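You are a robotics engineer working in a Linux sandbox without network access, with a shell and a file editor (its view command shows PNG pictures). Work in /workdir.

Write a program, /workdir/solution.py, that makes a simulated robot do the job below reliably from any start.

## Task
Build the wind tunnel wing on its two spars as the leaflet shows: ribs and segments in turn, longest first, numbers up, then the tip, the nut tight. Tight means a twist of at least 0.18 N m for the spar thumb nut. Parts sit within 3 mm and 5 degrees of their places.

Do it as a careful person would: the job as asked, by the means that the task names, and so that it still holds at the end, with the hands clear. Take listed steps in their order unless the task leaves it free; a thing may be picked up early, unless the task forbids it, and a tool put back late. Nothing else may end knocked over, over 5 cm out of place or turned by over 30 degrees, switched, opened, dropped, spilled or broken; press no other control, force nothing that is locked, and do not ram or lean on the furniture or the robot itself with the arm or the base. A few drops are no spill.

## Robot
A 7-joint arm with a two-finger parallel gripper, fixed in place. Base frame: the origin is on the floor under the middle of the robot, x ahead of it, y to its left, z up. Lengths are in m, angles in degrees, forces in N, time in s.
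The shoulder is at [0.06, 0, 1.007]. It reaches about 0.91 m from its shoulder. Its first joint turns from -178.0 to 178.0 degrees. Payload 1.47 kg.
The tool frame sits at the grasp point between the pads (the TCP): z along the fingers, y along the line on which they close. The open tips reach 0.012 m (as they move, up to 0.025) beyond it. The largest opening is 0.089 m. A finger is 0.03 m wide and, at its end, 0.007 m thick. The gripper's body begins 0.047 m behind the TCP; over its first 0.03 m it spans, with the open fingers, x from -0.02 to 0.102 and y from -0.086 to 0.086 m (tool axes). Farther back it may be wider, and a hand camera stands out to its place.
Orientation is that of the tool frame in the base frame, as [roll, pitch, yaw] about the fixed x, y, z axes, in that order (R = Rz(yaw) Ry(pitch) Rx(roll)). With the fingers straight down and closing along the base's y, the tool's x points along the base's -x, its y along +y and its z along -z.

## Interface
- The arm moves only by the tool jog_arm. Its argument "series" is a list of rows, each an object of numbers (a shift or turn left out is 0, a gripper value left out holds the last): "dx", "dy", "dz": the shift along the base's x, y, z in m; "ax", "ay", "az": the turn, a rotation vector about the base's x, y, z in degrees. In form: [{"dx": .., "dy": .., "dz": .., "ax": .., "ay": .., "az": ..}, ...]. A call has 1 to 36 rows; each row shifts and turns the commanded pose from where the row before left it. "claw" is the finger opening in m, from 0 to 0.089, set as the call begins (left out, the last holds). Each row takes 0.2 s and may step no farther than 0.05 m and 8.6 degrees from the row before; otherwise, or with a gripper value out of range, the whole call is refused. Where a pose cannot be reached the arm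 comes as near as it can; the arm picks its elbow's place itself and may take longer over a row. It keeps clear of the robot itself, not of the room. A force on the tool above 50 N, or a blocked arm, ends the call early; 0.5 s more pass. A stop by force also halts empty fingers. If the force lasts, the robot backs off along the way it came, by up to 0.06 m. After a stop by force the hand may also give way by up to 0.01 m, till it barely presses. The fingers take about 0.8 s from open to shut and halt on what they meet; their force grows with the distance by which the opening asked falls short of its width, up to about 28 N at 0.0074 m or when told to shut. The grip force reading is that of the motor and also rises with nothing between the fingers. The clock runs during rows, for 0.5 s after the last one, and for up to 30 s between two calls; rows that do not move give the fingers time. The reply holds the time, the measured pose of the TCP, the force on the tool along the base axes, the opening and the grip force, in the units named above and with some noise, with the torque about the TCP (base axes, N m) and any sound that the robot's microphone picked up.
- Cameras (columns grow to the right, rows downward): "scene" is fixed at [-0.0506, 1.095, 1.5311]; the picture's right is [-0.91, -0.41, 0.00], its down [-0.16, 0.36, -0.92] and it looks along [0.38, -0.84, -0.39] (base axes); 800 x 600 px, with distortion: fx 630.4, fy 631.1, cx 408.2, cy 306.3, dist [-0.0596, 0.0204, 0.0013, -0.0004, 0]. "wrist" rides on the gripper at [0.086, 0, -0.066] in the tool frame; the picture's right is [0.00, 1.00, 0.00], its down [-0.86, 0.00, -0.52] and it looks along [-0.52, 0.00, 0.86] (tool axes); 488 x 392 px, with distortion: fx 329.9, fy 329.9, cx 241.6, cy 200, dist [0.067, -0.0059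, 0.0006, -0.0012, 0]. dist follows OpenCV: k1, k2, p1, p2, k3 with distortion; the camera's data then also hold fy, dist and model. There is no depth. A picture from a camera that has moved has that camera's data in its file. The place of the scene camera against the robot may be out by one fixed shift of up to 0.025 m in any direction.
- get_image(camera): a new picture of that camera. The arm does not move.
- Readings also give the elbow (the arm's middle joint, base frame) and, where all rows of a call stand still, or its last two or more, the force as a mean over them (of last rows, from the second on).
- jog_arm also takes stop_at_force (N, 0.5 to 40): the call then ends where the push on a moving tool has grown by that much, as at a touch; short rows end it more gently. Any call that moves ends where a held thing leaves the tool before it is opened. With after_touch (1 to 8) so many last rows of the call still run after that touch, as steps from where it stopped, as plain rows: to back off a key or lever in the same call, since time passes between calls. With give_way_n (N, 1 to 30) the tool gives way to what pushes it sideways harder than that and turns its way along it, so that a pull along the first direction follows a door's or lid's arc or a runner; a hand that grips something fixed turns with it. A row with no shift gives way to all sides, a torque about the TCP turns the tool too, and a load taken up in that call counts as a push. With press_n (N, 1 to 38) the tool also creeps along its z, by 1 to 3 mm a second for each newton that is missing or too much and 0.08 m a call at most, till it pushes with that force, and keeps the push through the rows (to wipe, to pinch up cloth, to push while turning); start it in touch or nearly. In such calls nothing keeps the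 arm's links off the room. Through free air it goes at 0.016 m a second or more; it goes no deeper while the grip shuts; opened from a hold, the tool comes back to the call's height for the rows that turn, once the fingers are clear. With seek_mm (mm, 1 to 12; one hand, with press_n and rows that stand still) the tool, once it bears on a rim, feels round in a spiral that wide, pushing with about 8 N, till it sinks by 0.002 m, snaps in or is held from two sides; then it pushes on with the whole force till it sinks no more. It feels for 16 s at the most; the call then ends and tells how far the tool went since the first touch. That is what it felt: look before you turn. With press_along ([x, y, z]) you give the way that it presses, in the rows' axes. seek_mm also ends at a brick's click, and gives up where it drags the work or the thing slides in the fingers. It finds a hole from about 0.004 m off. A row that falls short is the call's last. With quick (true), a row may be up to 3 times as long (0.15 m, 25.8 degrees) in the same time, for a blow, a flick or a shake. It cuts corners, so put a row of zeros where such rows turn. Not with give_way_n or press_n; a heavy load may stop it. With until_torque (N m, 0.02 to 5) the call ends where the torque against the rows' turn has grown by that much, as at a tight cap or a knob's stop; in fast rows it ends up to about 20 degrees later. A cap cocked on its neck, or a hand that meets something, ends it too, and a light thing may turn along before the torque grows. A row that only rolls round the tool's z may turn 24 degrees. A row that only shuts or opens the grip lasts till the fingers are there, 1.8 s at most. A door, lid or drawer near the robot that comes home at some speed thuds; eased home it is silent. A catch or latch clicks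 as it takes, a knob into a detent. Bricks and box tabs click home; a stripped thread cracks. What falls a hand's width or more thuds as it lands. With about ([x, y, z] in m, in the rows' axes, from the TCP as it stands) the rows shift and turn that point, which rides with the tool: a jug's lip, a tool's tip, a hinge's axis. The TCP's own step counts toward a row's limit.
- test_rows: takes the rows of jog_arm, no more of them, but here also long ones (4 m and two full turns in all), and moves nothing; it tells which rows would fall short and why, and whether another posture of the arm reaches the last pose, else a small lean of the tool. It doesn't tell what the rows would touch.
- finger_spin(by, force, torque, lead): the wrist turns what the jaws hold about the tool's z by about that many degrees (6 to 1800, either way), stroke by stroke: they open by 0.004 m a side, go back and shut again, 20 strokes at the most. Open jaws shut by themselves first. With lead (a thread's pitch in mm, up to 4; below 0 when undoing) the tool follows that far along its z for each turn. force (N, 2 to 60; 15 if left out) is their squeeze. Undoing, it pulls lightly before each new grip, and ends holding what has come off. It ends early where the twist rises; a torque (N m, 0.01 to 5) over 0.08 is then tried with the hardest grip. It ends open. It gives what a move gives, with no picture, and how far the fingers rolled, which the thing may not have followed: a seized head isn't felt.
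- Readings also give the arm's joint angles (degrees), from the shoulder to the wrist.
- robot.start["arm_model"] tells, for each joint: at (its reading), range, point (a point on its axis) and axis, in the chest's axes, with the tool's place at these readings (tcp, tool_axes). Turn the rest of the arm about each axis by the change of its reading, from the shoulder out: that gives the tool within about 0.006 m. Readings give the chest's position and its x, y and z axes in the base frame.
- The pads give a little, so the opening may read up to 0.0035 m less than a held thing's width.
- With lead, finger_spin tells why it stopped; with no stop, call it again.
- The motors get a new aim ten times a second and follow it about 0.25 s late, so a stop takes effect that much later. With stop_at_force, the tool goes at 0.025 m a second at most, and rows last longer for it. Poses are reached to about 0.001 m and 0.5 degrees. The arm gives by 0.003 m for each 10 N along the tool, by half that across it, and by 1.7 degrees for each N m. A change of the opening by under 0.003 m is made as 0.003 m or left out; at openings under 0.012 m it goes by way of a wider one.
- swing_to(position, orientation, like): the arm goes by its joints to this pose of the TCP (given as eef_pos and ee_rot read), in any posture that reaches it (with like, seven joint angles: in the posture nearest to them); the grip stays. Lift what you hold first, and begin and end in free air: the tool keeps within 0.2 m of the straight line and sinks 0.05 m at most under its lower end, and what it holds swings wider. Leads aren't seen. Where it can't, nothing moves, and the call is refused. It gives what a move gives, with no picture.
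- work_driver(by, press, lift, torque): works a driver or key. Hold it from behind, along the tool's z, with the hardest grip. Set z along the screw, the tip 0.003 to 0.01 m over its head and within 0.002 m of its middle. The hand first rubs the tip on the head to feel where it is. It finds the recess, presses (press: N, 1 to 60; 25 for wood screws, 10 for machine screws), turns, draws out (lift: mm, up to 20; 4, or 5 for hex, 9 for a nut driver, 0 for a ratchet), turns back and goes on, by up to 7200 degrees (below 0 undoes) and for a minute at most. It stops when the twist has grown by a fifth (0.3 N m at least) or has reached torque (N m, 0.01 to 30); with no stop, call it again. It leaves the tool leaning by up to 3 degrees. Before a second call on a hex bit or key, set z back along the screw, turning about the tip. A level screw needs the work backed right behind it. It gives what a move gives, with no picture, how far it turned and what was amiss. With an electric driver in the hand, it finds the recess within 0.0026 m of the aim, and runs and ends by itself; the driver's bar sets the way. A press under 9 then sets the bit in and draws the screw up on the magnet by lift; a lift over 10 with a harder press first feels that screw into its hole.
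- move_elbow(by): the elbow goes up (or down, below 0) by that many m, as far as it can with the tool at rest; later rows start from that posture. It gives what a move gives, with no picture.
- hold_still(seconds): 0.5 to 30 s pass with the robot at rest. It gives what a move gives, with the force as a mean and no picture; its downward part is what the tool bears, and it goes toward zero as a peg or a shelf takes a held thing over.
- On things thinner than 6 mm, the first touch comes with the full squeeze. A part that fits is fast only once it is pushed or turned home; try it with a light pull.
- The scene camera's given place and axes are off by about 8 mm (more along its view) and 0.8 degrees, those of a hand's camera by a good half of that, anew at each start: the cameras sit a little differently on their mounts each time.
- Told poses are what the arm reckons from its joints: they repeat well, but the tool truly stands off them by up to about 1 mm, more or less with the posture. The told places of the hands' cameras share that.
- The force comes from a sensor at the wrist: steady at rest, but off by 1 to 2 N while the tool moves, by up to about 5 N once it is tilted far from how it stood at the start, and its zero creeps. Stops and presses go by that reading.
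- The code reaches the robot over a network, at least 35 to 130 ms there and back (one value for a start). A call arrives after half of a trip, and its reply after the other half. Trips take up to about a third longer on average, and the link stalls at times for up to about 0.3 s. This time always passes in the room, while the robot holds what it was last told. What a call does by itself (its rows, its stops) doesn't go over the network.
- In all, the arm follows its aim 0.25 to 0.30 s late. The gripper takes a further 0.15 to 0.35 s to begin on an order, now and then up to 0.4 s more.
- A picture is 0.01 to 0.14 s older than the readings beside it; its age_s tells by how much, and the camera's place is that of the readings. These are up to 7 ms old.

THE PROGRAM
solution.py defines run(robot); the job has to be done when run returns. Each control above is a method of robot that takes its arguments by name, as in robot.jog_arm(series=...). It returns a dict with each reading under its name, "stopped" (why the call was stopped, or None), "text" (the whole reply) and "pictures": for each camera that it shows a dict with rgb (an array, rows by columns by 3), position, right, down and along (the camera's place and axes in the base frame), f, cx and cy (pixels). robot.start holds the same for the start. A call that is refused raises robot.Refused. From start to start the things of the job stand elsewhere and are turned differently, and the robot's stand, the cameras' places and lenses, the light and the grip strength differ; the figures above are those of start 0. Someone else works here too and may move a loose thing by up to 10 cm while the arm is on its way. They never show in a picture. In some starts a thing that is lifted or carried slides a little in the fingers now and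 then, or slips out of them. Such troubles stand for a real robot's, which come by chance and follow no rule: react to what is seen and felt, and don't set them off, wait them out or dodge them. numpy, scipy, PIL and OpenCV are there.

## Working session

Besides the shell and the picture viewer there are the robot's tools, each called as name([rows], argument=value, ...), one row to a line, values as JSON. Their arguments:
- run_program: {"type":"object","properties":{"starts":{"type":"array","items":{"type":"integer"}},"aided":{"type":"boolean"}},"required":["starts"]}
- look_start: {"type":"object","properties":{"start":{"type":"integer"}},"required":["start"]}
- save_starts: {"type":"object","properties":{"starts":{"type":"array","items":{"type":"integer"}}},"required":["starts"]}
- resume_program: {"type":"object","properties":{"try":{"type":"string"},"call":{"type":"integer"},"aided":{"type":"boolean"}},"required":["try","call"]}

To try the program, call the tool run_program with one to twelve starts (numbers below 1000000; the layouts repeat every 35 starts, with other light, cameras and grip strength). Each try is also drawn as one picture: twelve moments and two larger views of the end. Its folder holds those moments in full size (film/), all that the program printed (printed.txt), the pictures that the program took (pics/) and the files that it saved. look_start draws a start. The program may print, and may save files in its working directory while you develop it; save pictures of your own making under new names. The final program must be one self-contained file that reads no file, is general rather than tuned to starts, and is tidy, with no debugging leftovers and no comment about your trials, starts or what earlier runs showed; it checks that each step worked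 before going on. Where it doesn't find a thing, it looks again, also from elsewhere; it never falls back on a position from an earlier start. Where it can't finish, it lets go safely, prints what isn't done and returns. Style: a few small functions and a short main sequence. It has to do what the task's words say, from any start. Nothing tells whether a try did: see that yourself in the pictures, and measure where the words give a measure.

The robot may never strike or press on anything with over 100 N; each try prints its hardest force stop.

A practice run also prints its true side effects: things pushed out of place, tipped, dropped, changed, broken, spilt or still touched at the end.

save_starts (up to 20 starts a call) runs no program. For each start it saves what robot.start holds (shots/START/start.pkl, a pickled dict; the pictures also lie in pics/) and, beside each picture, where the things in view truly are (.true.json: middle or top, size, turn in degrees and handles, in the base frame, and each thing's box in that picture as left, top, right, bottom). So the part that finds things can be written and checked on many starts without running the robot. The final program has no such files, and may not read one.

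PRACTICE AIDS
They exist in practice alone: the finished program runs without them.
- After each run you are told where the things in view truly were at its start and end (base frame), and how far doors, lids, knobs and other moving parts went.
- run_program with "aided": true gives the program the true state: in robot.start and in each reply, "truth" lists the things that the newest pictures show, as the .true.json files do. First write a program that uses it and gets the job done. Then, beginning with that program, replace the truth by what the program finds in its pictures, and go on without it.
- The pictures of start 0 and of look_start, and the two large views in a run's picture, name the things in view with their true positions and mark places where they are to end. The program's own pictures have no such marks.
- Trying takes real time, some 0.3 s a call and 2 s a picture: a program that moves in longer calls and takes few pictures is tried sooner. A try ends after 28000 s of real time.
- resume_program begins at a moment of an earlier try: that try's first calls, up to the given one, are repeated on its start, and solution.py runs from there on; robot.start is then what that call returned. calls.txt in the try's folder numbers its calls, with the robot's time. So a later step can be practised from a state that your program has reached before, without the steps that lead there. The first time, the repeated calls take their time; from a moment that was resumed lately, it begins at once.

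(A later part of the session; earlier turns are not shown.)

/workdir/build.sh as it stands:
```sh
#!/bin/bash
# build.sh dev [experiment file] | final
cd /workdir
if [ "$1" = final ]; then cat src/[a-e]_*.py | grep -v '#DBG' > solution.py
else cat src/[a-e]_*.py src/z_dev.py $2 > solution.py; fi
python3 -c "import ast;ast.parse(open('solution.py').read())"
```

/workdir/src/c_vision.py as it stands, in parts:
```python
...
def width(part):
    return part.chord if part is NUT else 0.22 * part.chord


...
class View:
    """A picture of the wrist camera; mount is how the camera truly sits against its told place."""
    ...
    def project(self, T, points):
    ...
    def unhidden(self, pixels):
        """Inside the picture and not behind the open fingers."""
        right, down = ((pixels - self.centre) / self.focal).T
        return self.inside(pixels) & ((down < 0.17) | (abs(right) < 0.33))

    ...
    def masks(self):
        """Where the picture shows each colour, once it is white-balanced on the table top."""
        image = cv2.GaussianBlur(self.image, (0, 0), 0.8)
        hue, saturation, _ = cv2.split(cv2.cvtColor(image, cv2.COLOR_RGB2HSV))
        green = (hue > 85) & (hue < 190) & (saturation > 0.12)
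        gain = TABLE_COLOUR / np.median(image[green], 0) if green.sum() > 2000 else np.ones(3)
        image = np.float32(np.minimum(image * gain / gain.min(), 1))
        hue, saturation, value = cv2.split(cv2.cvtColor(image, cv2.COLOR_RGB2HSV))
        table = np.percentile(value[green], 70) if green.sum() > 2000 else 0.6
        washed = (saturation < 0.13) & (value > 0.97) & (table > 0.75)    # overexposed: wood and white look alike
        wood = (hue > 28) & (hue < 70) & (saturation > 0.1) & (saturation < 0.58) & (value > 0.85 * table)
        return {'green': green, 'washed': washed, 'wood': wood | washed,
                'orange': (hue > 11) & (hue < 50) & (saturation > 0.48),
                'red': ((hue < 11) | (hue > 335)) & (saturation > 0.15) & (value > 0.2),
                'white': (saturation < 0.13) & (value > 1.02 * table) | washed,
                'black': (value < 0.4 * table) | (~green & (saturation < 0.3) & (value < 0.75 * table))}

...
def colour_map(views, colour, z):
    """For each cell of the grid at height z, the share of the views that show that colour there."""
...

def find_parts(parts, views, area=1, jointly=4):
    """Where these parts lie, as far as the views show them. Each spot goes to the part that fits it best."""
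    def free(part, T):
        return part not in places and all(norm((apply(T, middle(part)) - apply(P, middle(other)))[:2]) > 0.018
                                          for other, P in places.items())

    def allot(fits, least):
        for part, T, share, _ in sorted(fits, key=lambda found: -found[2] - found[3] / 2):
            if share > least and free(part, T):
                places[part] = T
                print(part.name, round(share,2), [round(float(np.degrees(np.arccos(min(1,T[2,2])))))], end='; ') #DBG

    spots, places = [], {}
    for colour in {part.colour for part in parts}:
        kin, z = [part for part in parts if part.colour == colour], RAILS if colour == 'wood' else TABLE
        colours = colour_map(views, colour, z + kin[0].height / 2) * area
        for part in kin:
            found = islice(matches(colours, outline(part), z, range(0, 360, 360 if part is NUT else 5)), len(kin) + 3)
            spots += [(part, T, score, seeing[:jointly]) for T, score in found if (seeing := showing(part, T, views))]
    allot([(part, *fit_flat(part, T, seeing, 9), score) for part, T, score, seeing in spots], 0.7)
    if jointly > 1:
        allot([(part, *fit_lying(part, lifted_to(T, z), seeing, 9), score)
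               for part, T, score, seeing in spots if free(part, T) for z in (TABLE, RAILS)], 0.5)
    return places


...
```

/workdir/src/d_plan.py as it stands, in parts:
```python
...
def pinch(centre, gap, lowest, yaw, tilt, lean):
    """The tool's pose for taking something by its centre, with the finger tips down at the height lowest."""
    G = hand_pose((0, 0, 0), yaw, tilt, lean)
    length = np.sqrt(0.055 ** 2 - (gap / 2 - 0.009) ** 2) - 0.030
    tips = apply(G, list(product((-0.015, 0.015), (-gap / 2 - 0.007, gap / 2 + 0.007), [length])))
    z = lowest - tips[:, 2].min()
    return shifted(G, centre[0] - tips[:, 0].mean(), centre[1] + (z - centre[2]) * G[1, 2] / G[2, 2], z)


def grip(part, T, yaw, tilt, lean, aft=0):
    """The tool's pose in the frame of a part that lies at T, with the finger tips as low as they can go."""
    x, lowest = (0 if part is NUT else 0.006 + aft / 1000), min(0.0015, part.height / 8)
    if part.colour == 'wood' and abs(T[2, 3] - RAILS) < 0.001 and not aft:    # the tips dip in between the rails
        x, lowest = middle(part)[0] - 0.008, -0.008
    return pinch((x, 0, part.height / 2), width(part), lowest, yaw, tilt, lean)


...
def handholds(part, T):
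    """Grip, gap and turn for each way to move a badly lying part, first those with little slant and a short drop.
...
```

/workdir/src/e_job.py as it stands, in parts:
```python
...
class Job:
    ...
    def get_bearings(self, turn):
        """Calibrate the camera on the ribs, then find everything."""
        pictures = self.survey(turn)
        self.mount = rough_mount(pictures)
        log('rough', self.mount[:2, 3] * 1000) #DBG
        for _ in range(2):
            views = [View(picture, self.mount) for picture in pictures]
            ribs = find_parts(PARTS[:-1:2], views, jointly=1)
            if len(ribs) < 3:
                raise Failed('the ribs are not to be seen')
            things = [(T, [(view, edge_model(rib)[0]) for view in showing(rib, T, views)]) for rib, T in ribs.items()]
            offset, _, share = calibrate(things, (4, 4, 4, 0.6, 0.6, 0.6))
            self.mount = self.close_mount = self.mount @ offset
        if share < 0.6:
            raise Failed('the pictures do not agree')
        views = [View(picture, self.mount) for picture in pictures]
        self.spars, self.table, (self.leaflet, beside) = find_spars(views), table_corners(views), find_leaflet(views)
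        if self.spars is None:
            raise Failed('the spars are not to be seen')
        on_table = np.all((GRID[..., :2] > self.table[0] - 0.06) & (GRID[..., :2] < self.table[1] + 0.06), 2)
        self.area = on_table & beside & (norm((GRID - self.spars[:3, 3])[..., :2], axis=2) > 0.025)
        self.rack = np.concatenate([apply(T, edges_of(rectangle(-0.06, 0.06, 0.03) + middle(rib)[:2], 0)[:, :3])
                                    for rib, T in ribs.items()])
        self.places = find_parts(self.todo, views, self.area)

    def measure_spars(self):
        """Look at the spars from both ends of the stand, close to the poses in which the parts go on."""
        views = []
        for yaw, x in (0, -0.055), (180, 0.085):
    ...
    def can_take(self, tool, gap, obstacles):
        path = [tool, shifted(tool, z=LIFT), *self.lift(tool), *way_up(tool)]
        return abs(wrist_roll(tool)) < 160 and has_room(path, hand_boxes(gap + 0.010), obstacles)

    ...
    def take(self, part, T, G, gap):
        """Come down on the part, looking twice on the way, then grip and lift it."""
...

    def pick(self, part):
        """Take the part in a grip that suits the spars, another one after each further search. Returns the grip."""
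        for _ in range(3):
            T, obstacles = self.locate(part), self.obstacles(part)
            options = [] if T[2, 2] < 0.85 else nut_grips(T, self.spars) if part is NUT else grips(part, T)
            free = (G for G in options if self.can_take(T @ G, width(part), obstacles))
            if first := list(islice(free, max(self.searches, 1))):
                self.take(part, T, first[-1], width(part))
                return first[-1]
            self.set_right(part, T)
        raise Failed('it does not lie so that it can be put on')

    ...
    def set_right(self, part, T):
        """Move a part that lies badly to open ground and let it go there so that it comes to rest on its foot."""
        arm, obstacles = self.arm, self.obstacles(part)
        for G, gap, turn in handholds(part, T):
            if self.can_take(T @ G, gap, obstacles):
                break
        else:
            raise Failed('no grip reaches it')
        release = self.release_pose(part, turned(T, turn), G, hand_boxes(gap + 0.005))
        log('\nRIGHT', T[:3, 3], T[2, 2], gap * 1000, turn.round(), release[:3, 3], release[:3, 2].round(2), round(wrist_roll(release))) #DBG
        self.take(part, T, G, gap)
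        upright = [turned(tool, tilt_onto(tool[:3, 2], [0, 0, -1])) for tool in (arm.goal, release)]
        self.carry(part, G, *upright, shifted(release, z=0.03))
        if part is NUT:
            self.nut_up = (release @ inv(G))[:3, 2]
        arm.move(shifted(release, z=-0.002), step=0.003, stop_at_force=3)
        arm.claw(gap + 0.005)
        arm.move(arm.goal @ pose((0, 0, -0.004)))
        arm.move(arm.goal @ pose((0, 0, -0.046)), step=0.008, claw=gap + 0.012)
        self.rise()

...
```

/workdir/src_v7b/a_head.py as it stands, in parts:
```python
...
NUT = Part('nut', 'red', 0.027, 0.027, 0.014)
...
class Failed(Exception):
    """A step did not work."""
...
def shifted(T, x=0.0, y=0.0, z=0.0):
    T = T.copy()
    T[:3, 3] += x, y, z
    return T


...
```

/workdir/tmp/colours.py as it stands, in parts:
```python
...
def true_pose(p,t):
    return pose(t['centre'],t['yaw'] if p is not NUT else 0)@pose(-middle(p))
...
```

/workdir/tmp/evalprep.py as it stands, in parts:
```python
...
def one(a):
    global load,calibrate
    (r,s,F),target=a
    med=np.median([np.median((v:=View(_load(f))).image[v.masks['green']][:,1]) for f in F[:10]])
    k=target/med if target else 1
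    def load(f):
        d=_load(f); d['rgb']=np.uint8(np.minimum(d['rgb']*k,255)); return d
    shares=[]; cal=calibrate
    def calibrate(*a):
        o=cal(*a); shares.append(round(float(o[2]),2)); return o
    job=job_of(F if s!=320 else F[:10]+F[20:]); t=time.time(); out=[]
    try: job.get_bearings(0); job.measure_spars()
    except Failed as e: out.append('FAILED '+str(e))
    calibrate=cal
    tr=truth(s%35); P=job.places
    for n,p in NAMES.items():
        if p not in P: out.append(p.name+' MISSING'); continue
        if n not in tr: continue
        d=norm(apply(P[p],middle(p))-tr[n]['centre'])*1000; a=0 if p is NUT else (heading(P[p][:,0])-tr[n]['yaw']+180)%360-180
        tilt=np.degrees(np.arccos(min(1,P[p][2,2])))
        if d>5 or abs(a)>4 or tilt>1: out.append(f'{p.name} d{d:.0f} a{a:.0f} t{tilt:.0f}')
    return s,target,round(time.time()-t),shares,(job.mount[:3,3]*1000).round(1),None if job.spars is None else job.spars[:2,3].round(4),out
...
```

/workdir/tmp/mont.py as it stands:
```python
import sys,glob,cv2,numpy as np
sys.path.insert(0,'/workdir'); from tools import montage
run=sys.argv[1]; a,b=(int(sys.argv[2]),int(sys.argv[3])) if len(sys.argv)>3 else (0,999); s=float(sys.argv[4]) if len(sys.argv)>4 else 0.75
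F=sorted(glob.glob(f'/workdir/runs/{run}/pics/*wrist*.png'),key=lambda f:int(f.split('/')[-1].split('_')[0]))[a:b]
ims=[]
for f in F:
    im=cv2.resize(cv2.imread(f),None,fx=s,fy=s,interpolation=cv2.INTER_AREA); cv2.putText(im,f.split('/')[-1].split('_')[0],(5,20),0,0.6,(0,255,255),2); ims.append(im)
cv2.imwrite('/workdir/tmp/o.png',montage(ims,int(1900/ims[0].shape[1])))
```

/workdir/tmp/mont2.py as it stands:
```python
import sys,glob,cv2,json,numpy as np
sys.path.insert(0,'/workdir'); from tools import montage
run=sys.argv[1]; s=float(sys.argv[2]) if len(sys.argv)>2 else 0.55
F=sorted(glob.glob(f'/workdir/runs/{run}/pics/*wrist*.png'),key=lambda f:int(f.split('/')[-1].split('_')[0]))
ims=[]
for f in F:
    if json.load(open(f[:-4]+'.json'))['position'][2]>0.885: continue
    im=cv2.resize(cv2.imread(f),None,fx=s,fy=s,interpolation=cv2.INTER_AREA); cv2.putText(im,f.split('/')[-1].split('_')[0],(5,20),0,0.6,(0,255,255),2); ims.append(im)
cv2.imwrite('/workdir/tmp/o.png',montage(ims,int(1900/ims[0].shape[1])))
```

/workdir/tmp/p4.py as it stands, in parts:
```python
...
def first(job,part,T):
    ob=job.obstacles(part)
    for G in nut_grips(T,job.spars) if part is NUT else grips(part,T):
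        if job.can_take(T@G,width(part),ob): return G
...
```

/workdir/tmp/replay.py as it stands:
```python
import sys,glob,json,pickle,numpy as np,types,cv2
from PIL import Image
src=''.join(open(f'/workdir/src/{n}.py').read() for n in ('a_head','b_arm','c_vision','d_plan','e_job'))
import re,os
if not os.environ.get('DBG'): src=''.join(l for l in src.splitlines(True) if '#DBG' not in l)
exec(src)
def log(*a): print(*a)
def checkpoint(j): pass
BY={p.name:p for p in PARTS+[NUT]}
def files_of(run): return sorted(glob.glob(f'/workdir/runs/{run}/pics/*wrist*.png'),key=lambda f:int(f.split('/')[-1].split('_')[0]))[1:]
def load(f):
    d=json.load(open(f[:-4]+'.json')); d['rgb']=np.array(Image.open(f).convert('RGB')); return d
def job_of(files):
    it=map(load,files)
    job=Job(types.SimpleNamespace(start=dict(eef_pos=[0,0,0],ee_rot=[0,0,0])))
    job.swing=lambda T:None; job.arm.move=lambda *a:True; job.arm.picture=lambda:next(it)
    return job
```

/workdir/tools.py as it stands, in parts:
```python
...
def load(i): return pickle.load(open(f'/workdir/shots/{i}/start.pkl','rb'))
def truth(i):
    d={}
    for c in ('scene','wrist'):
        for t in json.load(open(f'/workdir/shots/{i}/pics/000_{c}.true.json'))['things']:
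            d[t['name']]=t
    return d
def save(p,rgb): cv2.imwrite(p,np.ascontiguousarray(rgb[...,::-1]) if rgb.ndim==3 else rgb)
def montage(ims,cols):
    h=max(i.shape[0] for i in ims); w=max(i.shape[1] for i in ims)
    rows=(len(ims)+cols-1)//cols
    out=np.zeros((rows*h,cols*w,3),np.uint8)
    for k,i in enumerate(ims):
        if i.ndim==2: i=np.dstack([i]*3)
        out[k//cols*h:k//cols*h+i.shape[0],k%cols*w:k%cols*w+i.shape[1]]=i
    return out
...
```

resume_program(try="050_start324", call=523)

```text
start 324: the program ran to its end; ended at 1211 s after 191 calls; force stops 0; side effects: none; picture: runs/055_start324/film.png
truly, at the start (base frame, m): first wing rib middle [0.477, 0.311, 0.746], turned -7.0 degrees; first wing segment middle [0.495, -0.087, 0.74], turned 2.0 degrees; second wing rib middle [0.491, 0.429, 0.746], turned -7.0 degrees; second wing segment middle [0.649, -0.255, 0.741], turned -7.0 degrees; third wing rib middle [0.455, 0.136, 0.746], turned -7.0 degrees; third wing segment middle [0.476, -0.163, 0.74], turned 176.0 degrees; fourth wing rib middle [0.47, 0.253, 0.746], turned -7.0 degrees; fourth wing segment middle [0.443, -0.39, 0.74], turned 27.0 degrees; fifth wing rib middle [0.448, 0.077, 0.746], turned -7.0 degrees; fifth wing segment middle [0.441, 0.007, 0.741], turned -10.0 degrees; sixth wing rib middle [0.463, 0.194, 0.746], turned -7.0 degrees; sixth wing segment middle [0.45, -0.299, 0.74], turned 165.0 degrees; seventh wing rib middle [0.484, 0.37, 0.746], turned -7.0 degrees; seventh wing segment middle [0.672, -0.099, 0.74], turned -26.0 degrees; wing tip middle [0.655, 0.221, 0.736], turned -79.0 degrees; spar thumb nut middle [0.701, -0.374, 0.737], turned 99.0 degrees
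truly, at the end (base frame, m): first wing rib middle [0.651, 0.03, 0.75], turned -90.0 degrees; first wing segment middle [0.65, 0.03, 0.763], turned -91.0 degrees; second wing rib middle [0.651, 0.032, 0.776], turned -91.0 degrees; second wing segment middle [0.65, 0.032, 0.789], turned -91.0 degrees; third wing rib middle [0.651, 0.034, 0.802], turned -91.0 degrees; third wing segment middle [0.651, 0.034, 0.815], turned -91.0 degrees; fourth wing rib middle [0.651, 0.036, 0.828], turned -91.0 degrees; fourth wing segment middle [0.651, 0.035, 0.841], turned -90.0 degrees; fifth wing rib middle [0.652, 0.037, 0.854], turned -90.0 degrees; fifth wing segment middle [0.651, 0.037, 0.867], turned -90.0 degrees; sixth wing rib middle [0.651, 0.04, 0.88], turned -90.0 degrees; sixth wing segment middle [0.575, -0.338, 0.74], turned -89.0 degrees; seventh wing rib middle [0.484, 0.371, 0.746], turned -7.0 degrees; seventh wing segment middle [0.672, -0.099, 0.74], turned -26.0 degrees; wing tip middle [0.655, 0.221, 0.736], turned -79.0 degrees; spar thumb nut middle [0.711, -0.379, 0.737], turned 108.0 degrees
segment 115 up -0.04 [ 0.558 -0.311  0.743]
release [1.3, 0.4, -0.6] 0.7643
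segment 115 up 1.0 [ 0.574 -0.321  0.73 ]
release [1.7, 0.3, -0.5] 0.8033
segment 115 up 1.0 [ 0.581 -0.297  0.73 ]
it does not lie as it seemed to
release [0.5, -0.2, 0.0] 0.8163
segment 115 up -1.0 [ 0.58  -0.296  0.752]
release [1.4, 0.1, -0.5] 0.7958
segment 115 up 1.0 [ 0.575 -0.313  0.73 ]
nut up 1.0 [ 0.701 -0.374  0.73 ]
Traceback (most recent call last):
  File "solution.py", line 1226, in run
    (globals().get('experiment') or _run)(Spy(robot))
    ~~~~~~~~~~~~~~~~~~~~~~~~~~~~~~~~~~~~~^^^^^^^^^^^^
  File "solution.py", line 1264, in experiment
    lay(nut, state(nut), 90); cure(nut)
    ~~~^^^^^^^^^^^^^^^^^^^^^
  File "solution.py", line 1250, in lay
    job.set_right(part, T); righting_turns = real
    ~~~~~~~~~~~~~^^^^^^^^^
  File "solution.py", line 942, in set_right
    self.take(part, T, G, gap)
    ~~~~~~~~~^^^^^^^^^^^^^^^^^
  File "solution.py", line 897, in take
    raise Failed('the grip did not hold')
<run_path>.Failed: the grip did not hold
```

```bash
cd /workdir; cat tmp/ev_bright.txt; python tmp/mont2.py 055_start324
```

```text
280 0.87 52 [0.74, 0.94, 0.77] [-3.7 -4.3 15.5] [0.7521 0.0647] []
280 0.97 55 [0.62, 0.93, 0.75] [-3.6 -4.2 15.6] [0.7521 0.0647] ['rib 106 d460 a92 t52']
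280 0.4 56 [0.95, 0.95, 0.77] [-3.7 -4.2 15.5] [0.7521 0.0647] []
284 0.87 55 [0.93, 0.82, 0.79] [-1.8  1.8  6. ] [ 0.6005 -0.1343] []
284 0.97 52 [0.85, 0.84, 0.76] [-1.8  1.4  6. ] [ 0.6005 -0.1343] []
284 0.4 61 [0.94, 0.94, 0.79] [-1.8  1.   5.7] [ 0.6005 -0.1343] []
```

View /workdir/tmp/o.png

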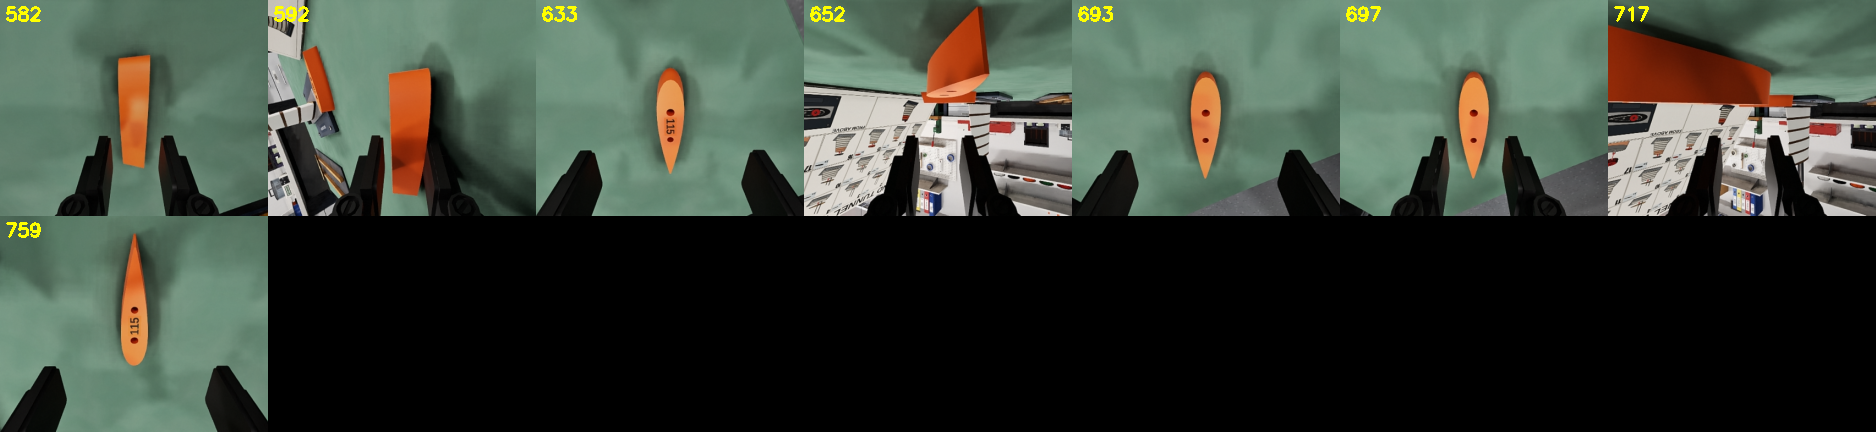

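```bash
cd /workdir; grep -v "picture\|hold " runs/055_start324/log.txt | tail -32 | head -16 | cut -c1-260; python tmp/mont.py 055_start324 -2 999 1
```

```text
  701 jog_ 10 t 1190.4 [0.5759, -0.3191, 0.8169] F [0.5, -0.3, 0.3] T [0.03, 0.05, -0.01] op 88.9 0.0 q [-31, 36, -1, 92, 1, 52, 57]  
seen segment 115 [ 0.5755 -0.3119  0.73  ] -89.35 0.85 [0.37]
nut up 1.0 [ 0.701 -0.374  0.73 ]

RIGHT [ 0.7012 -0.3739  0.73  ] 1.0 26.64 [45. 78. -0.] [ 0.5936 -0.313   0.7623] [ 0.42  0.49 -0.77] 100
GRIP nut [-25. -43.  -0.] 0
  704 jog_ 12 t 1194.7 [0.5754, -0.3191, 1.0496] F [0.7, -0.6, -0.3] T [0.08, 0.1, -0.02] op 88.9 0.1 q [-30, 28, -2, 66, 1, 86, 57]  
  705 swin 0 t 1197.1 [0.6852, -0.3646, 1.0502] F [0.6, -1.0, 0.6] T [0.14, 0.08, 0.04] op 88.9 0.1 q [-31, 21, 1, 101, -1, 8, 0]  
  706 jog_ 13 t 1201.1 [0.6852, -0.3637, 0.8405] F [0.8, -0.8, 0.7] T [0.14, 0.14, 0.02] op 36.9 0.2 q [-30, 42, 0, 105, 0, -18, 0]  
seen nut [ 0.7017 -0.3733  0.73  ] -0.0 0.84 []
  709 jog_ 3 t 1204.9 [0.6851, -0.3636, 0.7892] F [0.4, -0.8, 0.3] T [0.11, 0.05, 0.04] op 36.9 0.1 q [-30, 50, 0, 103, 0, -22, 0]  
seen nut [ 0.7022 -0.3729  0.7328] -0.09 0.86 []
askew [ 2.9 -2.6  0.1]
  712 jog_ 7 t 1208.3 [0.6848, -0.3653, 0.762] F [1.0, -0.6, 0.5] T [0.11, 0.14, -0.01] op 36.9 0.1 q [-35, 54, 5, 101, -4, -26, 2]  
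  713 jog_ 3 t 1210.1 [0.6849, -0.3648, 0.762] F [0.6, -0.8, 0.5] T [0.12, 0.09, 0.03] op 0.0 22.1 q [-35, 54, 5, 101, -4, -26, 2]  
Traceback (most recent call last):
```

View /workdir/tmp/o.png

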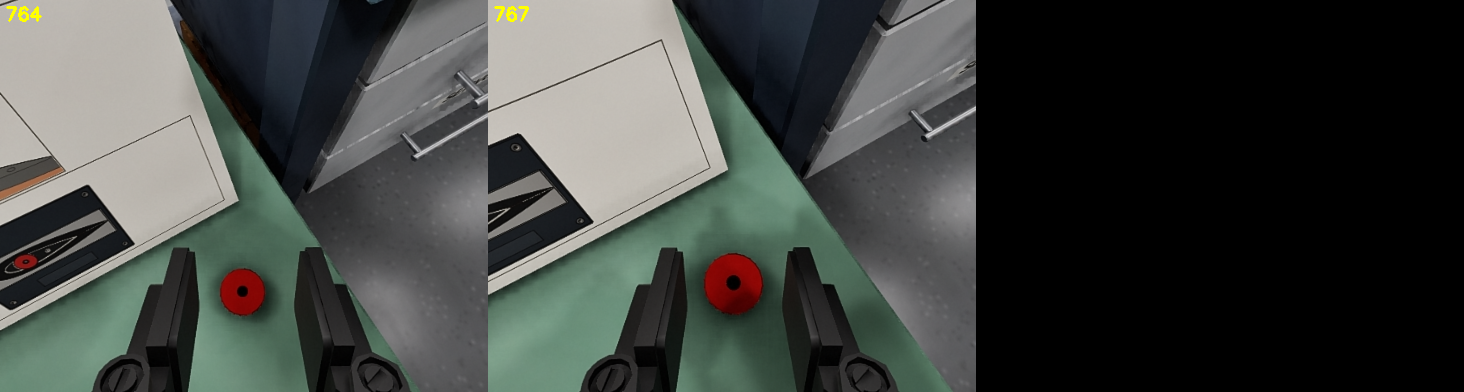

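```bash
cd /workdir; python - <<'EOF'
import sys; sys.path.insert(0,'tmp'); from ed import *
sub(D,'''    z = lowest - tips[:, 2].min()
    return shifted(G, centre[0] - tips[:, 0].mean(), centre[1]''','''    corner = tips[tips[:, 2].argmin()]
    x, z = np.interp(abs(tilt), (36, 50), (tips[:, 0].mean(), corner[0])), lowest - corner[2]    # steep: by the corner
    return shifted(G, centre[0] - x, centre[1]''')
EOF
./build.sh dev tmp/x_r3.py
```

```text
(no output)
```

resume_program(try="050_start324", call=523)

```text
start 324: the program ran to its end; ended at 1384 s after 289 calls; force stops 0; side effects: none; picture: runs/056_start324/film.png
truly, at the start (base frame, m): first wing rib middle [0.477, 0.311, 0.746], turned -7.0 degrees; first wing segment middle [0.495, -0.087, 0.74], turned 2.0 degrees; second wing rib middle [0.491, 0.429, 0.746], turned -7.0 degrees; second wing segment middle [0.649, -0.255, 0.741], turned -7.0 degrees; third wing rib middle [0.455, 0.136, 0.746], turned -7.0 degrees; third wing segment middle [0.476, -0.163, 0.74], turned 176.0 degrees; fourth wing rib middle [0.47, 0.253, 0.746], turned -7.0 degrees; fourth wing segment middle [0.443, -0.39, 0.74], turned 27.0 degrees; fifth wing rib middle [0.448, 0.077, 0.746], turned -7.0 degrees; fifth wing segment middle [0.441, 0.007, 0.741], turned -10.0 degrees; sixth wing rib middle [0.463, 0.194, 0.746], turned -7.0 degrees; sixth wing segment middle [0.45, -0.299, 0.74], turned 165.0 degrees; seventh wing rib middle [0.484, 0.37, 0.746], turned -7.0 degrees; seventh wing segment middle [0.672, -0.099, 0.74], turned -26.0 degrees; wing tip middle [0.655, 0.221, 0.736], turned -79.0 degrees; spar thumb nut middle [0.701, -0.374, 0.737], turned 99.0 degrees
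truly, at the end (base frame, m): first wing rib middle [0.651, 0.03, 0.75], turned -90.0 degrees; first wing segment middle [0.65, 0.03, 0.763], turned -91.0 degrees; second wing rib middle [0.651, 0.032, 0.776], turned -91.0 degrees; second wing segment middle [0.65, 0.032, 0.789], turned -91.0 degrees; third wing rib middle [0.651, 0.034, 0.802], turned -91.0 degrees; third wing segment middle [0.651, 0.034, 0.815], turned -91.0 degrees; fourth wing rib middle [0.651, 0.036, 0.828], turned -91.0 degrees; fourth wing segment middle [0.651, 0.035, 0.841], turned -90.0 degrees; fifth wing rib middle [0.652, 0.037, 0.854], turned -90.0 degrees; fifth wing segment middle [0.651, 0.037, 0.867], turned -90.0 degrees; sixth wing rib middle [0.651, 0.04, 0.88], turned -90.0 degrees; seventh wing rib middle [0.484, 0.371, 0.746], turned -7.0 degrees; seventh wing segment middle [0.454, -0.121, 0.74], turned -74.0 degrees; wing tip middle [0.655, 0.221, 0.736], turned -79.0 degrees; rib board middle [0.47, 0.253, 0.737], turned -97.0 degrees; leaflet middle [0.852, -0.193, 0.863], turned -90.0 degrees
segment 115 up -0.04 [ 0.558 -0.311  0.743]
release [1.4, 0.3, -0.8] 0.7642
segment 115 up 1.0 [ 0.575 -0.319  0.73 ]
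release [1.2, 0.6, -0.7] 0.7964
segment 115 up 1.0 [ 0.573 -0.337  0.73 ]
it does not lie as it seemed to
release [0.5, -0.5, 0.3] 0.8166
segment 115 up -1.0 [ 0.573 -0.336  0.752]
release [1.3, 0.7, -0.6] 0.7993
segment 115 up 1.0 [ 0.562 -0.324  0.73 ]
nut up 1.0 [ 0.701 -0.374  0.73 ]
release [0.8, -0.1, -0.1] 0.7806
nut up 1.0 [ 0.592 -0.317  0.73 ]
segment 106 up 1.0 [ 0.651 -0.089  0.73 ]
release [-0.9, -1.1, 0.8] 0.794
segment 106 up 1.0 [ 0.448 -0.099  0.73 ]
```

```bash
cd /workdir; cat tmp/ev_bright.txt; python tmp/mont2.py 056_start324
```

```text
280 0.87 52 [0.74, 0.94, 0.77] [-3.7 -4.3 15.5] [0.7521 0.0647] []
280 0.97 55 [0.62, 0.93, 0.75] [-3.6 -4.2 15.6] [0.7521 0.0647] ['rib 106 d460 a92 t52']
280 0.4 56 [0.95, 0.95, 0.77] [-3.7 -4.2 15.5] [0.7521 0.0647] []
284 0.87 55 [0.93, 0.82, 0.79] [-1.8  1.8  6. ] [ 0.6005 -0.1343] []
284 0.97 52 [0.85, 0.84, 0.76] [-1.8  1.4  6. ] [ 0.6005 -0.1343] []
284 0.4 61 [0.94, 0.94, 0.79] [-1.8  1.   5.7] [ 0.6005 -0.1343] []
289 0.87 63 [0.93, 0.93, 0.76] [ 1.7 -0.8 -0.7] [0.6513 0.0644] []
289 0.97 56 [0.92, 0.92, 0.74] [ 1.7 -1.  -0.6] [0.6513 0.0645] []
289 0.4 50 [0.93, 0.93, 0.77] [ 1.7 -0.7 -0.8] [0.6513 0.0644] []
294 0.87 57 [0.85, 0.91, 0.76] [-1.9 -0.5 -2.1] [0.7505 0.0149] ['segment 115 d2 a-0 t1', 'nut d18 a0 t5']
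294 0.97 56 [0.89, 0.88, 0.75] [-2.  -0.8 -2.1] [0.7505 0.0149] ['segment 115 d3 a-0 t2', 'nut d20 a0 t7']
294 0.4 51 [0.93, 0.92, 0.77] [-1.8 -0.4 -2.3] [0.7505 0.0149] []
299 0.87 57 [0.84, 0.93, 0.76] [ 4.5 -1.7 -7.4] [0.7013 0.0152] []
299 0.97 56 [0.82, 0.92, 0.75] [ 4.7 -1.7 -7.3] [0.7014 0.0152] []
299 0.4 52 [0.94, 0.95, 0.76] [ 4.3 -1.6 -7.5] [0.7014 0.0151] []
303 0.87 53 [0.88, 0.94, 0.74] [ 3.8 -0.4 -9.3] [0.7016 0.0149] []
303 0.97 53 [0.93, 0.93, 0.73] [ 3.8 -0.5 -9.2] [0.7016 0.015 ] []
303 0.4 54 [0.84, 0.95, 0.75] [ 4.  -0.2 -9.4] [0.7016 0.0148] []
309 0.87 49 [0.76, 0.76, 0.74] [ 1.7 -4.6  1.4] [0.6016 0.0645] []
309 0.97 54 [0.75, 0.75, 0.72] [ 1.7 -4.6  1.4] [0.6016 0.0645] ['segment 106 d2 a1 t1']
```

View /workdir/tmp/o.png

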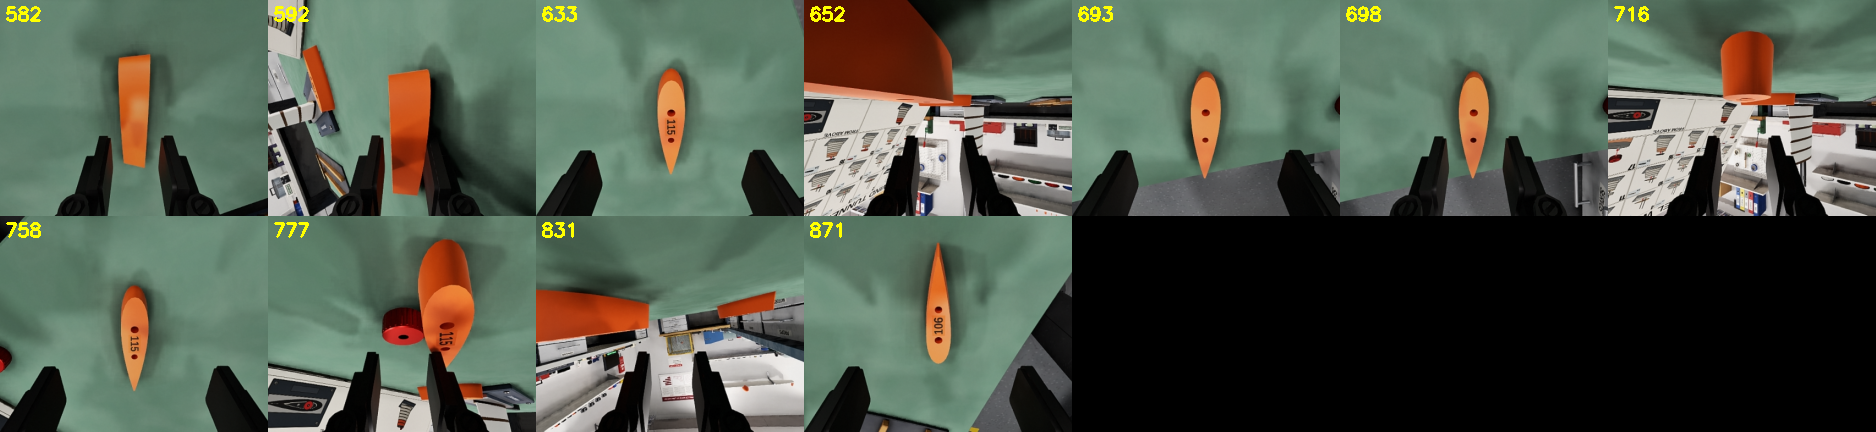

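```bash
cd /workdir; python - <<'EOF'
import sys; sys.path.insert(0,'tmp'); from ed import *
sub(E,'''    def pick(self, part):
        """Take the part in a grip that suits the spars, another one after each further search. Returns the grip."""
''','''    def choose(self, options):
        """The first of the options, or a later one after each further search, so that no mishap is merely repeated."""
        return [None, *islice(options, max(self.searches, 1))][-1]

    def pick(self, part):
        """Take the part in a grip that suits the spars. Returns the grip."""
''')
sub(E,'''            free = (G for G in options if self.can_take(T @ G, width(part), obstacles))
            if first := list(islice(free, max(self.searches, 1))):
                self.take(part, T, first[-1], width(part))
                return first[-1]
''','''            G = self.choose(G for G in options if self.can_take(T @ G, width(part), obstacles))
            if G is not None:
                self.take(part, T, G, width(part))
                return G
''')
sub(E,'''        for G, gap, turn in handholds(part, T):
            if self.can_take(T @ G, gap, obstacles):
                break
        else:
            raise Failed('no grip reaches it')
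''','''        hold = self.choose((G, gap, turn) for G, gap, turn in handholds(part, T) if self.can_take(T @ G, gap, obstacles))
        if hold is None:
            raise Failed('no grip reaches it')
        G, gap, turn = hold
''')
EOF
awk 'length>120 && !/#DBG/ {print FILENAME": "length": "$0}' src/[a-e]_*.py; sleep 330; tail -13 tmp/ev_bright.txt
```

```text
src/e_job.py: 121:         hold = self.choose((G, gap, turn) for G, gap, turn in handholds(part, T) if self.can_take(T @ G, gap, obstacles))
309 0.4 107 [0.95, 0.95, 0.77] [ 1.6 -4.3  0.7] [0.6015 0.0645] ['segment 160 MISSING', 'segment 151 MISSING', 'segment 142 MISSING', 'segment 133 MISSING', 'segment 124 MISSING']
315 0.87 48 [0.93, 0.93, 0.86] [-4.3  6.  -1.3] [0.75  0.066] []
315 0.97 46 [0.93, 0.93, 0.85] [-4.3  6.  -1.3] [0.75  0.066] []
315 0.4 48 [0.94, 0.94, 0.86] [-4.   6.2 -1.4] [0.7501 0.0659] []
317 0.87 49 [0.94, 0.94, 0.82] [-0.3  0.6  2.6] [ 0.6509 -0.0858] []
317 0.97 49 [0.93, 0.93, 0.8] [-0.4  0.6  2.6] [ 0.6509 -0.0858] []
317 0.4 50 [0.95, 0.95, 0.83] [-0.1  0.7  2.5] [ 0.6508 -0.0859] []
321 0.87 59 [0.94, 0.94, 0.82] [-0.  -1.8  3.7] [0.7008 0.0151] []
321 0.97 55 [0.94, 0.94, 0.8] [-0.1 -1.9  3.7] [0.7008 0.0152] []
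321 0.4 56 [0.95, 0.95, 0.82] [ 0.  -1.8  3.6] [0.7008 0.0151] []
325 0.87 52 [0.92, 0.92, 0.8] [-1.7 -1.3 -0.8] [ 0.7523 -0.0369] ['segment 133 d5 a0 t0']
325 0.97 51 [0.9, 0.9, 0.79] [-1.7 -1.3 -0.7] [ 0.7523 -0.0369] ['segment 133 d5 a0 t0']
325 0.4 51 [0.94, 0.94, 0.8] [-1.7 -1.2 -0.9] [ 0.7523 -0.0368] ['segment 133 d5 a0 t0']
```

```bash
cd /workdir; cat runs/045_start294/printed.txt; cat > tmp/d294.py <<'EOF'
exec(open('/workdir/tmp/colours.py').read().split("if __name__")[0])
from tools import montage
F=files_of('045_start294'); tr=truth(294%35); T=true_pose(NUT,tr['spar thumb nut']); ims=[]
for k in (1,1.47):
  for f in F[:10]:
    d=load(f); d['rgb']=np.uint8(np.minimum(d['rgb']*float(k),255)); v=View(d); p=v.project(T,[[0,0,0.01]])
    if v.unhidden(p)[0]:
        im=d['rgb']; m=im.copy(); m[v.masks['red']]=(0,0,255); x,y=np.int32(p[0])
        ims+=[cv2.resize(cv2.getRectSubPix(a,(80,80),(float(x),float(y))),None,fx=3,fy=3) for a in (im,m)]
Image.fromarray(montage(ims,8)).save('/workdir/tmp/o.png')
EOF
python tmp/d294.py
```

```text
(no output)
```

View /workdir/tmp/o.png

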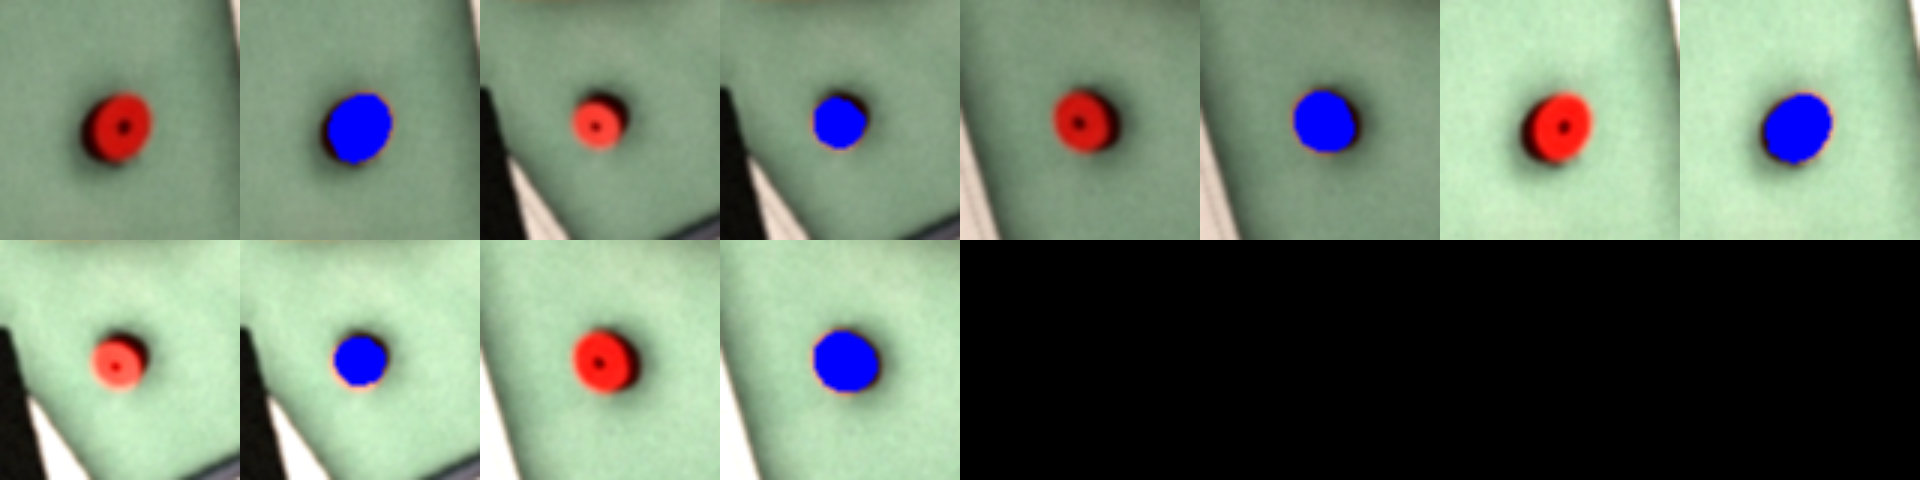

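```bash
cd /workdir; python - <<'EOF'
import sys; sys.path.insert(0,'tmp'); from ed import *
sub(E,'''        hold = self.choose((G, gap, turn) for G, gap, turn in handholds(part, T) if self.can_take(T @ G, gap, obstacles))
''','''        hold = self.choose(hold for hold in handholds(part, T) if self.can_take(T @ hold[0], hold[1], obstacles))
''')
sub(C,"return {'green': green, 'washed': washed, 'wood': wood | washed,\n","return {'green': green, 'light': ~green & (value > 0.85 * table), 'washed': washed, 'wood': wood | washed,\n")
sub(C,"def find_parts(parts, views, area=1, jointly=4):","def find_parts(parts, views, area=1, jointly=4, by_colour=True):")
sub(C,"colours = colour_map(views, colour, z + kin[0].height / 2) * area","colours = colour_map(views, colour if by_colour or colour == 'black' else 'light', z + kin[0].height / 2) * area")
sub(E,'''            self.places = find_parts(self.todo, views, self.area)
            self.searches += 1
''','''            self.places = find_parts(self.todo, views, self.area)
            if part not in self.places:
                self.places = find_parts(self.todo, views, self.area, by_colour=False) | self.places
            self.searches += 1
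''')
EOF
awk 'length>120 && !/#DBG/ {print FILENAME": "length": "$0}' src/[a-e]_*.py
sed 's/    calibrate=cal$/    calibrate=cal; job.places=find_parts(job.todo,[View(load(f),job.mount) for f in F[:10]],job.area,by_colour=False)/' tmp/evalprep.py > tmp/evalloose.py
python tmp/evalloose.py 0 318 320 322 312 294 309 325 280
```

```text
280 0.0 79 [0.83, 0.95, 0.78] [-3.7 -4.2 15.5] [0.7521 0.0647] []
294 0.0 84 [0.93, 0.92, 0.77] [-1.8 -0.4 -2.3] [0.7505 0.0149] []
309 0.0 76 [0.95, 0.95, 0.77] [ 1.6 -4.3  0.7] [0.6015 0.0645] []
312 0.0 79 [0.94, 0.94, 0.85] [ 4.7  2.7 -2.1] [0.7507 0.0147] []
318 0.0 78 [0.92, 0.92, 0.76] [ 0.1 -0.8  0.8] [ 0.6514 -0.0343] []
320 0.0 99 [0.93, 0.93, 0.87] [-1.2  6.7  1.6] [0.7009 0.0647] ['tip d1 a-0 t1']
322 0.0 81 [0.94, 0.94, 0.83] [ 3.6 -5.3  5.1] [0.7014 0.0145] []
325 0.0 84 [0.94, 0.94, 0.81] [-1.7 -1.2 -0.9] [ 0.7523 -0.0368] ['segment 133 d5 a0 t0', 'nut MISSING']
```

```bash
cd /workdir; ./build.sh final; cp solution.py tmp/final_v8.py; rm -rf src_v8; cp -r src src_v8; wc -l solution.py; python -m pyflakes solution.py 2>&1 | head; (python tmp/evalprep.py 0 > tmp/ev_all.txt 2>&1 &)
```

```text
1168 solution.py
python3.13: No module named pyflakes
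```

run_program(starts=[318,320,324])

```text
start 318: the program ran to its end; ended at 1483 s after 866 calls; force stops 0; side effects: none; picture: runs/057_start318/film.png
truly, at the start (base frame, m): first wing rib middle [0.476, 0.236, 0.746], turned -5.0 degrees; first wing segment middle [0.386, -0.277, 0.74], turned -90.0 degrees; second wing rib middle [0.486, 0.353, 0.746], turned -5.0 degrees; second wing segment middle [0.47, -0.423, 0.741], turned -1.0 degrees; third wing rib middle [0.461, 0.059, 0.746], turned -5.0 degrees; third wing segment middle [0.554, -0.282, 0.74], turned -4.0 degrees; fourth wing rib middle [0.471, 0.177, 0.746], turned -5.0 degrees; fourth wing segment middle [0.532, -0.486, 0.74], turned -174.0 degrees; fifth wing rib middle [0.456, 0.001, 0.746], turned -5.0 degrees; fifth wing segment middle [0.508, -0.154, 0.74], turned -148.0 degrees; sixth wing rib middle [0.466, 0.118, 0.746], turned -5.0 degrees; sixth wing segment middle [0.493, -0.356, 0.74], turned -6.0 degrees; seventh wing rib middle [0.481, 0.295, 0.746], turned -5.0 degrees; seventh wing segment middle [0.657, -0.418, 0.74], turned -86.0 degrees; wing tip middle [0.636, -0.2, 0.736], turned 32.0 degrees; spar thumb nut middle [0.498, -0.074, 0.737], turned 61.0 degrees
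truly, at the end (base frame, m): first wing rib middle [0.652, -0.071, 0.75], turned -89.0 degrees; first wing segment middle [0.651, -0.071, 0.763], turned -91.0 degrees; second wing rib middle [0.651, -0.069, 0.776], turned -91.0 degrees; second wing segment middle [0.651, -0.068, 0.789], turned -91.0 degrees; third wing rib middle [0.651, -0.066, 0.802], turned -91.0 degrees; third wing segment middle [0.651, -0.066, 0.815], turned -91.0 degrees; fourth wing rib middle [0.651, -0.064, 0.828], turned -91.0 degrees; fourth wing segment middle [0.651, -0.064, 0.841], turned -91.0 degrees; fifth wing rib middle [0.65, -0.062, 0.854], turned -91.0 degrees; fifth wing segment middle [0.651, -0.062, 0.867], turned -91.0 degrees; sixth wing rib middle [0.651, -0.061, 0.88], turned -89.0 degrees; sixth wing segment middle [0.651, -0.061, 0.893], turned -89.0 degrees; seventh wing rib middle [0.65, -0.058, 0.906], turned -90.0 degrees; seventh wing segment middle [0.651, -0.058, 0.919], turned -90.0 degrees; wing tip middle [0.651, -0.056, 0.935], turned -90.0 degrees; spar thumb nut middle [0.651, -0.035, 0.948], turned 116.0 degrees
segment 133: it is no longer where it was

start 320: the program ran to its end; ended at 1354 s after 791 calls; force stops 0; side effects: none; picture: runs/057_start320/film.png
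truly, at the start (base frame, m): first wing rib middle [0.544, 0.329, 0.746], turned 1.0 degrees; first wing segment middle [0.53, -0.088, 0.74], turned -3.0 degrees; second wing rib middle [0.542, 0.447, 0.746], turned 1.0 degrees; second wing segment middle [0.595, -0.327, 0.741], turned 0.0 degrees; third wing rib middle [0.548, 0.152, 0.746], turned 1.0 degrees; third wing segment middle [0.685, -0.213, 0.74], turned 49.0 degrees; fourth wing rib middle [0.546, 0.27, 0.746], turned 1.0 degrees; fourth wing segment middle [0.489, -0.392, 0.74], turned 0.0 degrees; fifth wing rib middle [0.549, 0.093, 0.746], turned 1.0 degrees; fifth wing segment middle [0.488, -0.016, 0.74], turned 10.0 degrees; sixth wing rib middle [0.547, 0.211, 0.746], turned 1.0 degrees; sixth wing segment middle [0.517, -0.23, 0.74], turned 27.0 degrees; seventh wing rib middle [0.543, 0.388, 0.746], turned 1.0 degrees; seventh wing segment middle [0.525, -0.154, 0.74], turned -13.0 degrees; wing tip middle [0.541, 0.038, 0.736], turned 1.0 degrees; spar thumb nut middle [0.73, -0.093, 0.737], turned -165.0 degrees
truly, at the end (base frame, m): first wing rib middle [0.701, 0.03, 0.75], turned -89.0 degrees; first wing segment middle [0.701, 0.03, 0.763], turned -90.0 degrees; second wing rib middle [0.701, 0.032, 0.776], turned -90.0 degrees; second wing segment middle [0.701, 0.032, 0.789], turned -90.0 degrees; third wing rib middle [0.701, 0.033, 0.802], turned -89.0 degrees; third wing segment middle [0.701, 0.034, 0.815], turned -90.0 degrees; fourth wing rib middle [0.701, 0.035, 0.828], turned -90.0 degrees; fourth wing segment middle [0.701, 0.035, 0.841], turned -90.0 degrees; fifth wing rib middle [0.701, 0.037, 0.854], turned -90.0 degrees; fifth wing segment middle [0.701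, 0.038, 0.867], turned -90.0 degrees; sixth wing rib middle [0.701, 0.04, 0.88], turned -90.0 degrees; sixth wing segment middle [0.701, 0.04, 0.893], turned -90.0 degrees; seventh wing rib middle [0.701, 0.042, 0.906], turned -90.0 degrees; seventh wing segment middle [0.7, 0.042, 0.919], turned -90.0 degrees; wing tip middle [0.701, 0.044, 0.935], turned -90.0 degrees; spar thumb nut middle [0.701, 0.065, 0.948], turned -143.0 degrees

start 324: the program ran to its end; ended at 1991 s after 1154 calls; force stops 0; side effects: none; picture: runs/057_start324/film.png
truly, at the start (base frame, m): first wing rib middle [0.477, 0.311, 0.746], turned -7.0 degrees; first wing segment middle [0.495, -0.087, 0.74], turned 2.0 degrees; second wing rib middle [0.491, 0.429, 0.746], turned -7.0 degrees; second wing segment middle [0.649, -0.255, 0.741], turned -7.0 degrees; third wing rib middle [0.455, 0.136, 0.746], turned -7.0 degrees; third wing segment middle [0.476, -0.163, 0.74], turned 176.0 degrees; fourth wing rib middle [0.47, 0.253, 0.746], turned -7.0 degrees; fourth wing segment middle [0.443, -0.39, 0.74], turned 27.0 degrees; fifth wing rib middle [0.448, 0.077, 0.746], turned -7.0 degrees; fifth wing segment middle [0.441, 0.007, 0.741], turned -10.0 degrees; sixth wing rib middle [0.463, 0.194, 0.746], turned -7.0 degrees; sixth wing segment middle [0.45, -0.299, 0.74], turned 165.0 degrees; seventh wing rib middle [0.484, 0.37, 0.746], turned -7.0 degrees; seventh wing segment middle [0.672, -0.099, 0.74], turned -26.0 degrees; wing tip middle [0.655, 0.221, 0.736], turned -79.0 degrees; spar thumb nut middle [0.701, -0.374, 0.737], turned 99.0 degrees
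truly, at the end (base frame, m): first wing rib middle [0.651, 0.03, 0.75], turned -90.0 degrees; first wing segment middle [0.651, 0.03, 0.763], turned -90.0 degrees; second wing rib middle [0.651, 0.032, 0.776], turned -90.0 degrees; second wing segment middle [0.651, 0.032, 0.789], turned -90.0 degrees; third wing rib middle [0.651, 0.034, 0.802], turned -91.0 degrees; third wing segment middle [0.651, 0.034, 0.815], turned -90.0 degrees; fourth wing rib middle [0.651, 0.036, 0.828], turned -90.0 degrees; fourth wing segment middle [0.651, 0.036, 0.841], turned -90.0 degrees; fifth wing rib middle [0.651, 0.038, 0.854], turned -90.0 degrees; fifth wing segment middle [0.651, 0.038, 0.867], turned -88.0 degrees; sixth wing rib middle [0.651, 0.04, 0.88], turned -88.0 degrees; sixth wing segment middle [0.652, 0.04, 0.893], turned -90.0 degrees; seventh wing rib middle [0.651, 0.042, 0.906], turned -90.0 degrees; seventh wing segment middle [0.651, 0.041, 0.919], turned -90.0 degrees; wing tip middle [0.651, 0.044, 0.935], turned -90.0 degrees; spar thumb nut middle [0.651, 0.065, 0.948], turned -164.0 degrees
segment 142: the grip did not hold
segment 133: the grip did not hold
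segment 115: it was lost or held up on the way
tip: it was lost or held up on the way
nut: it did not get over the spars
```

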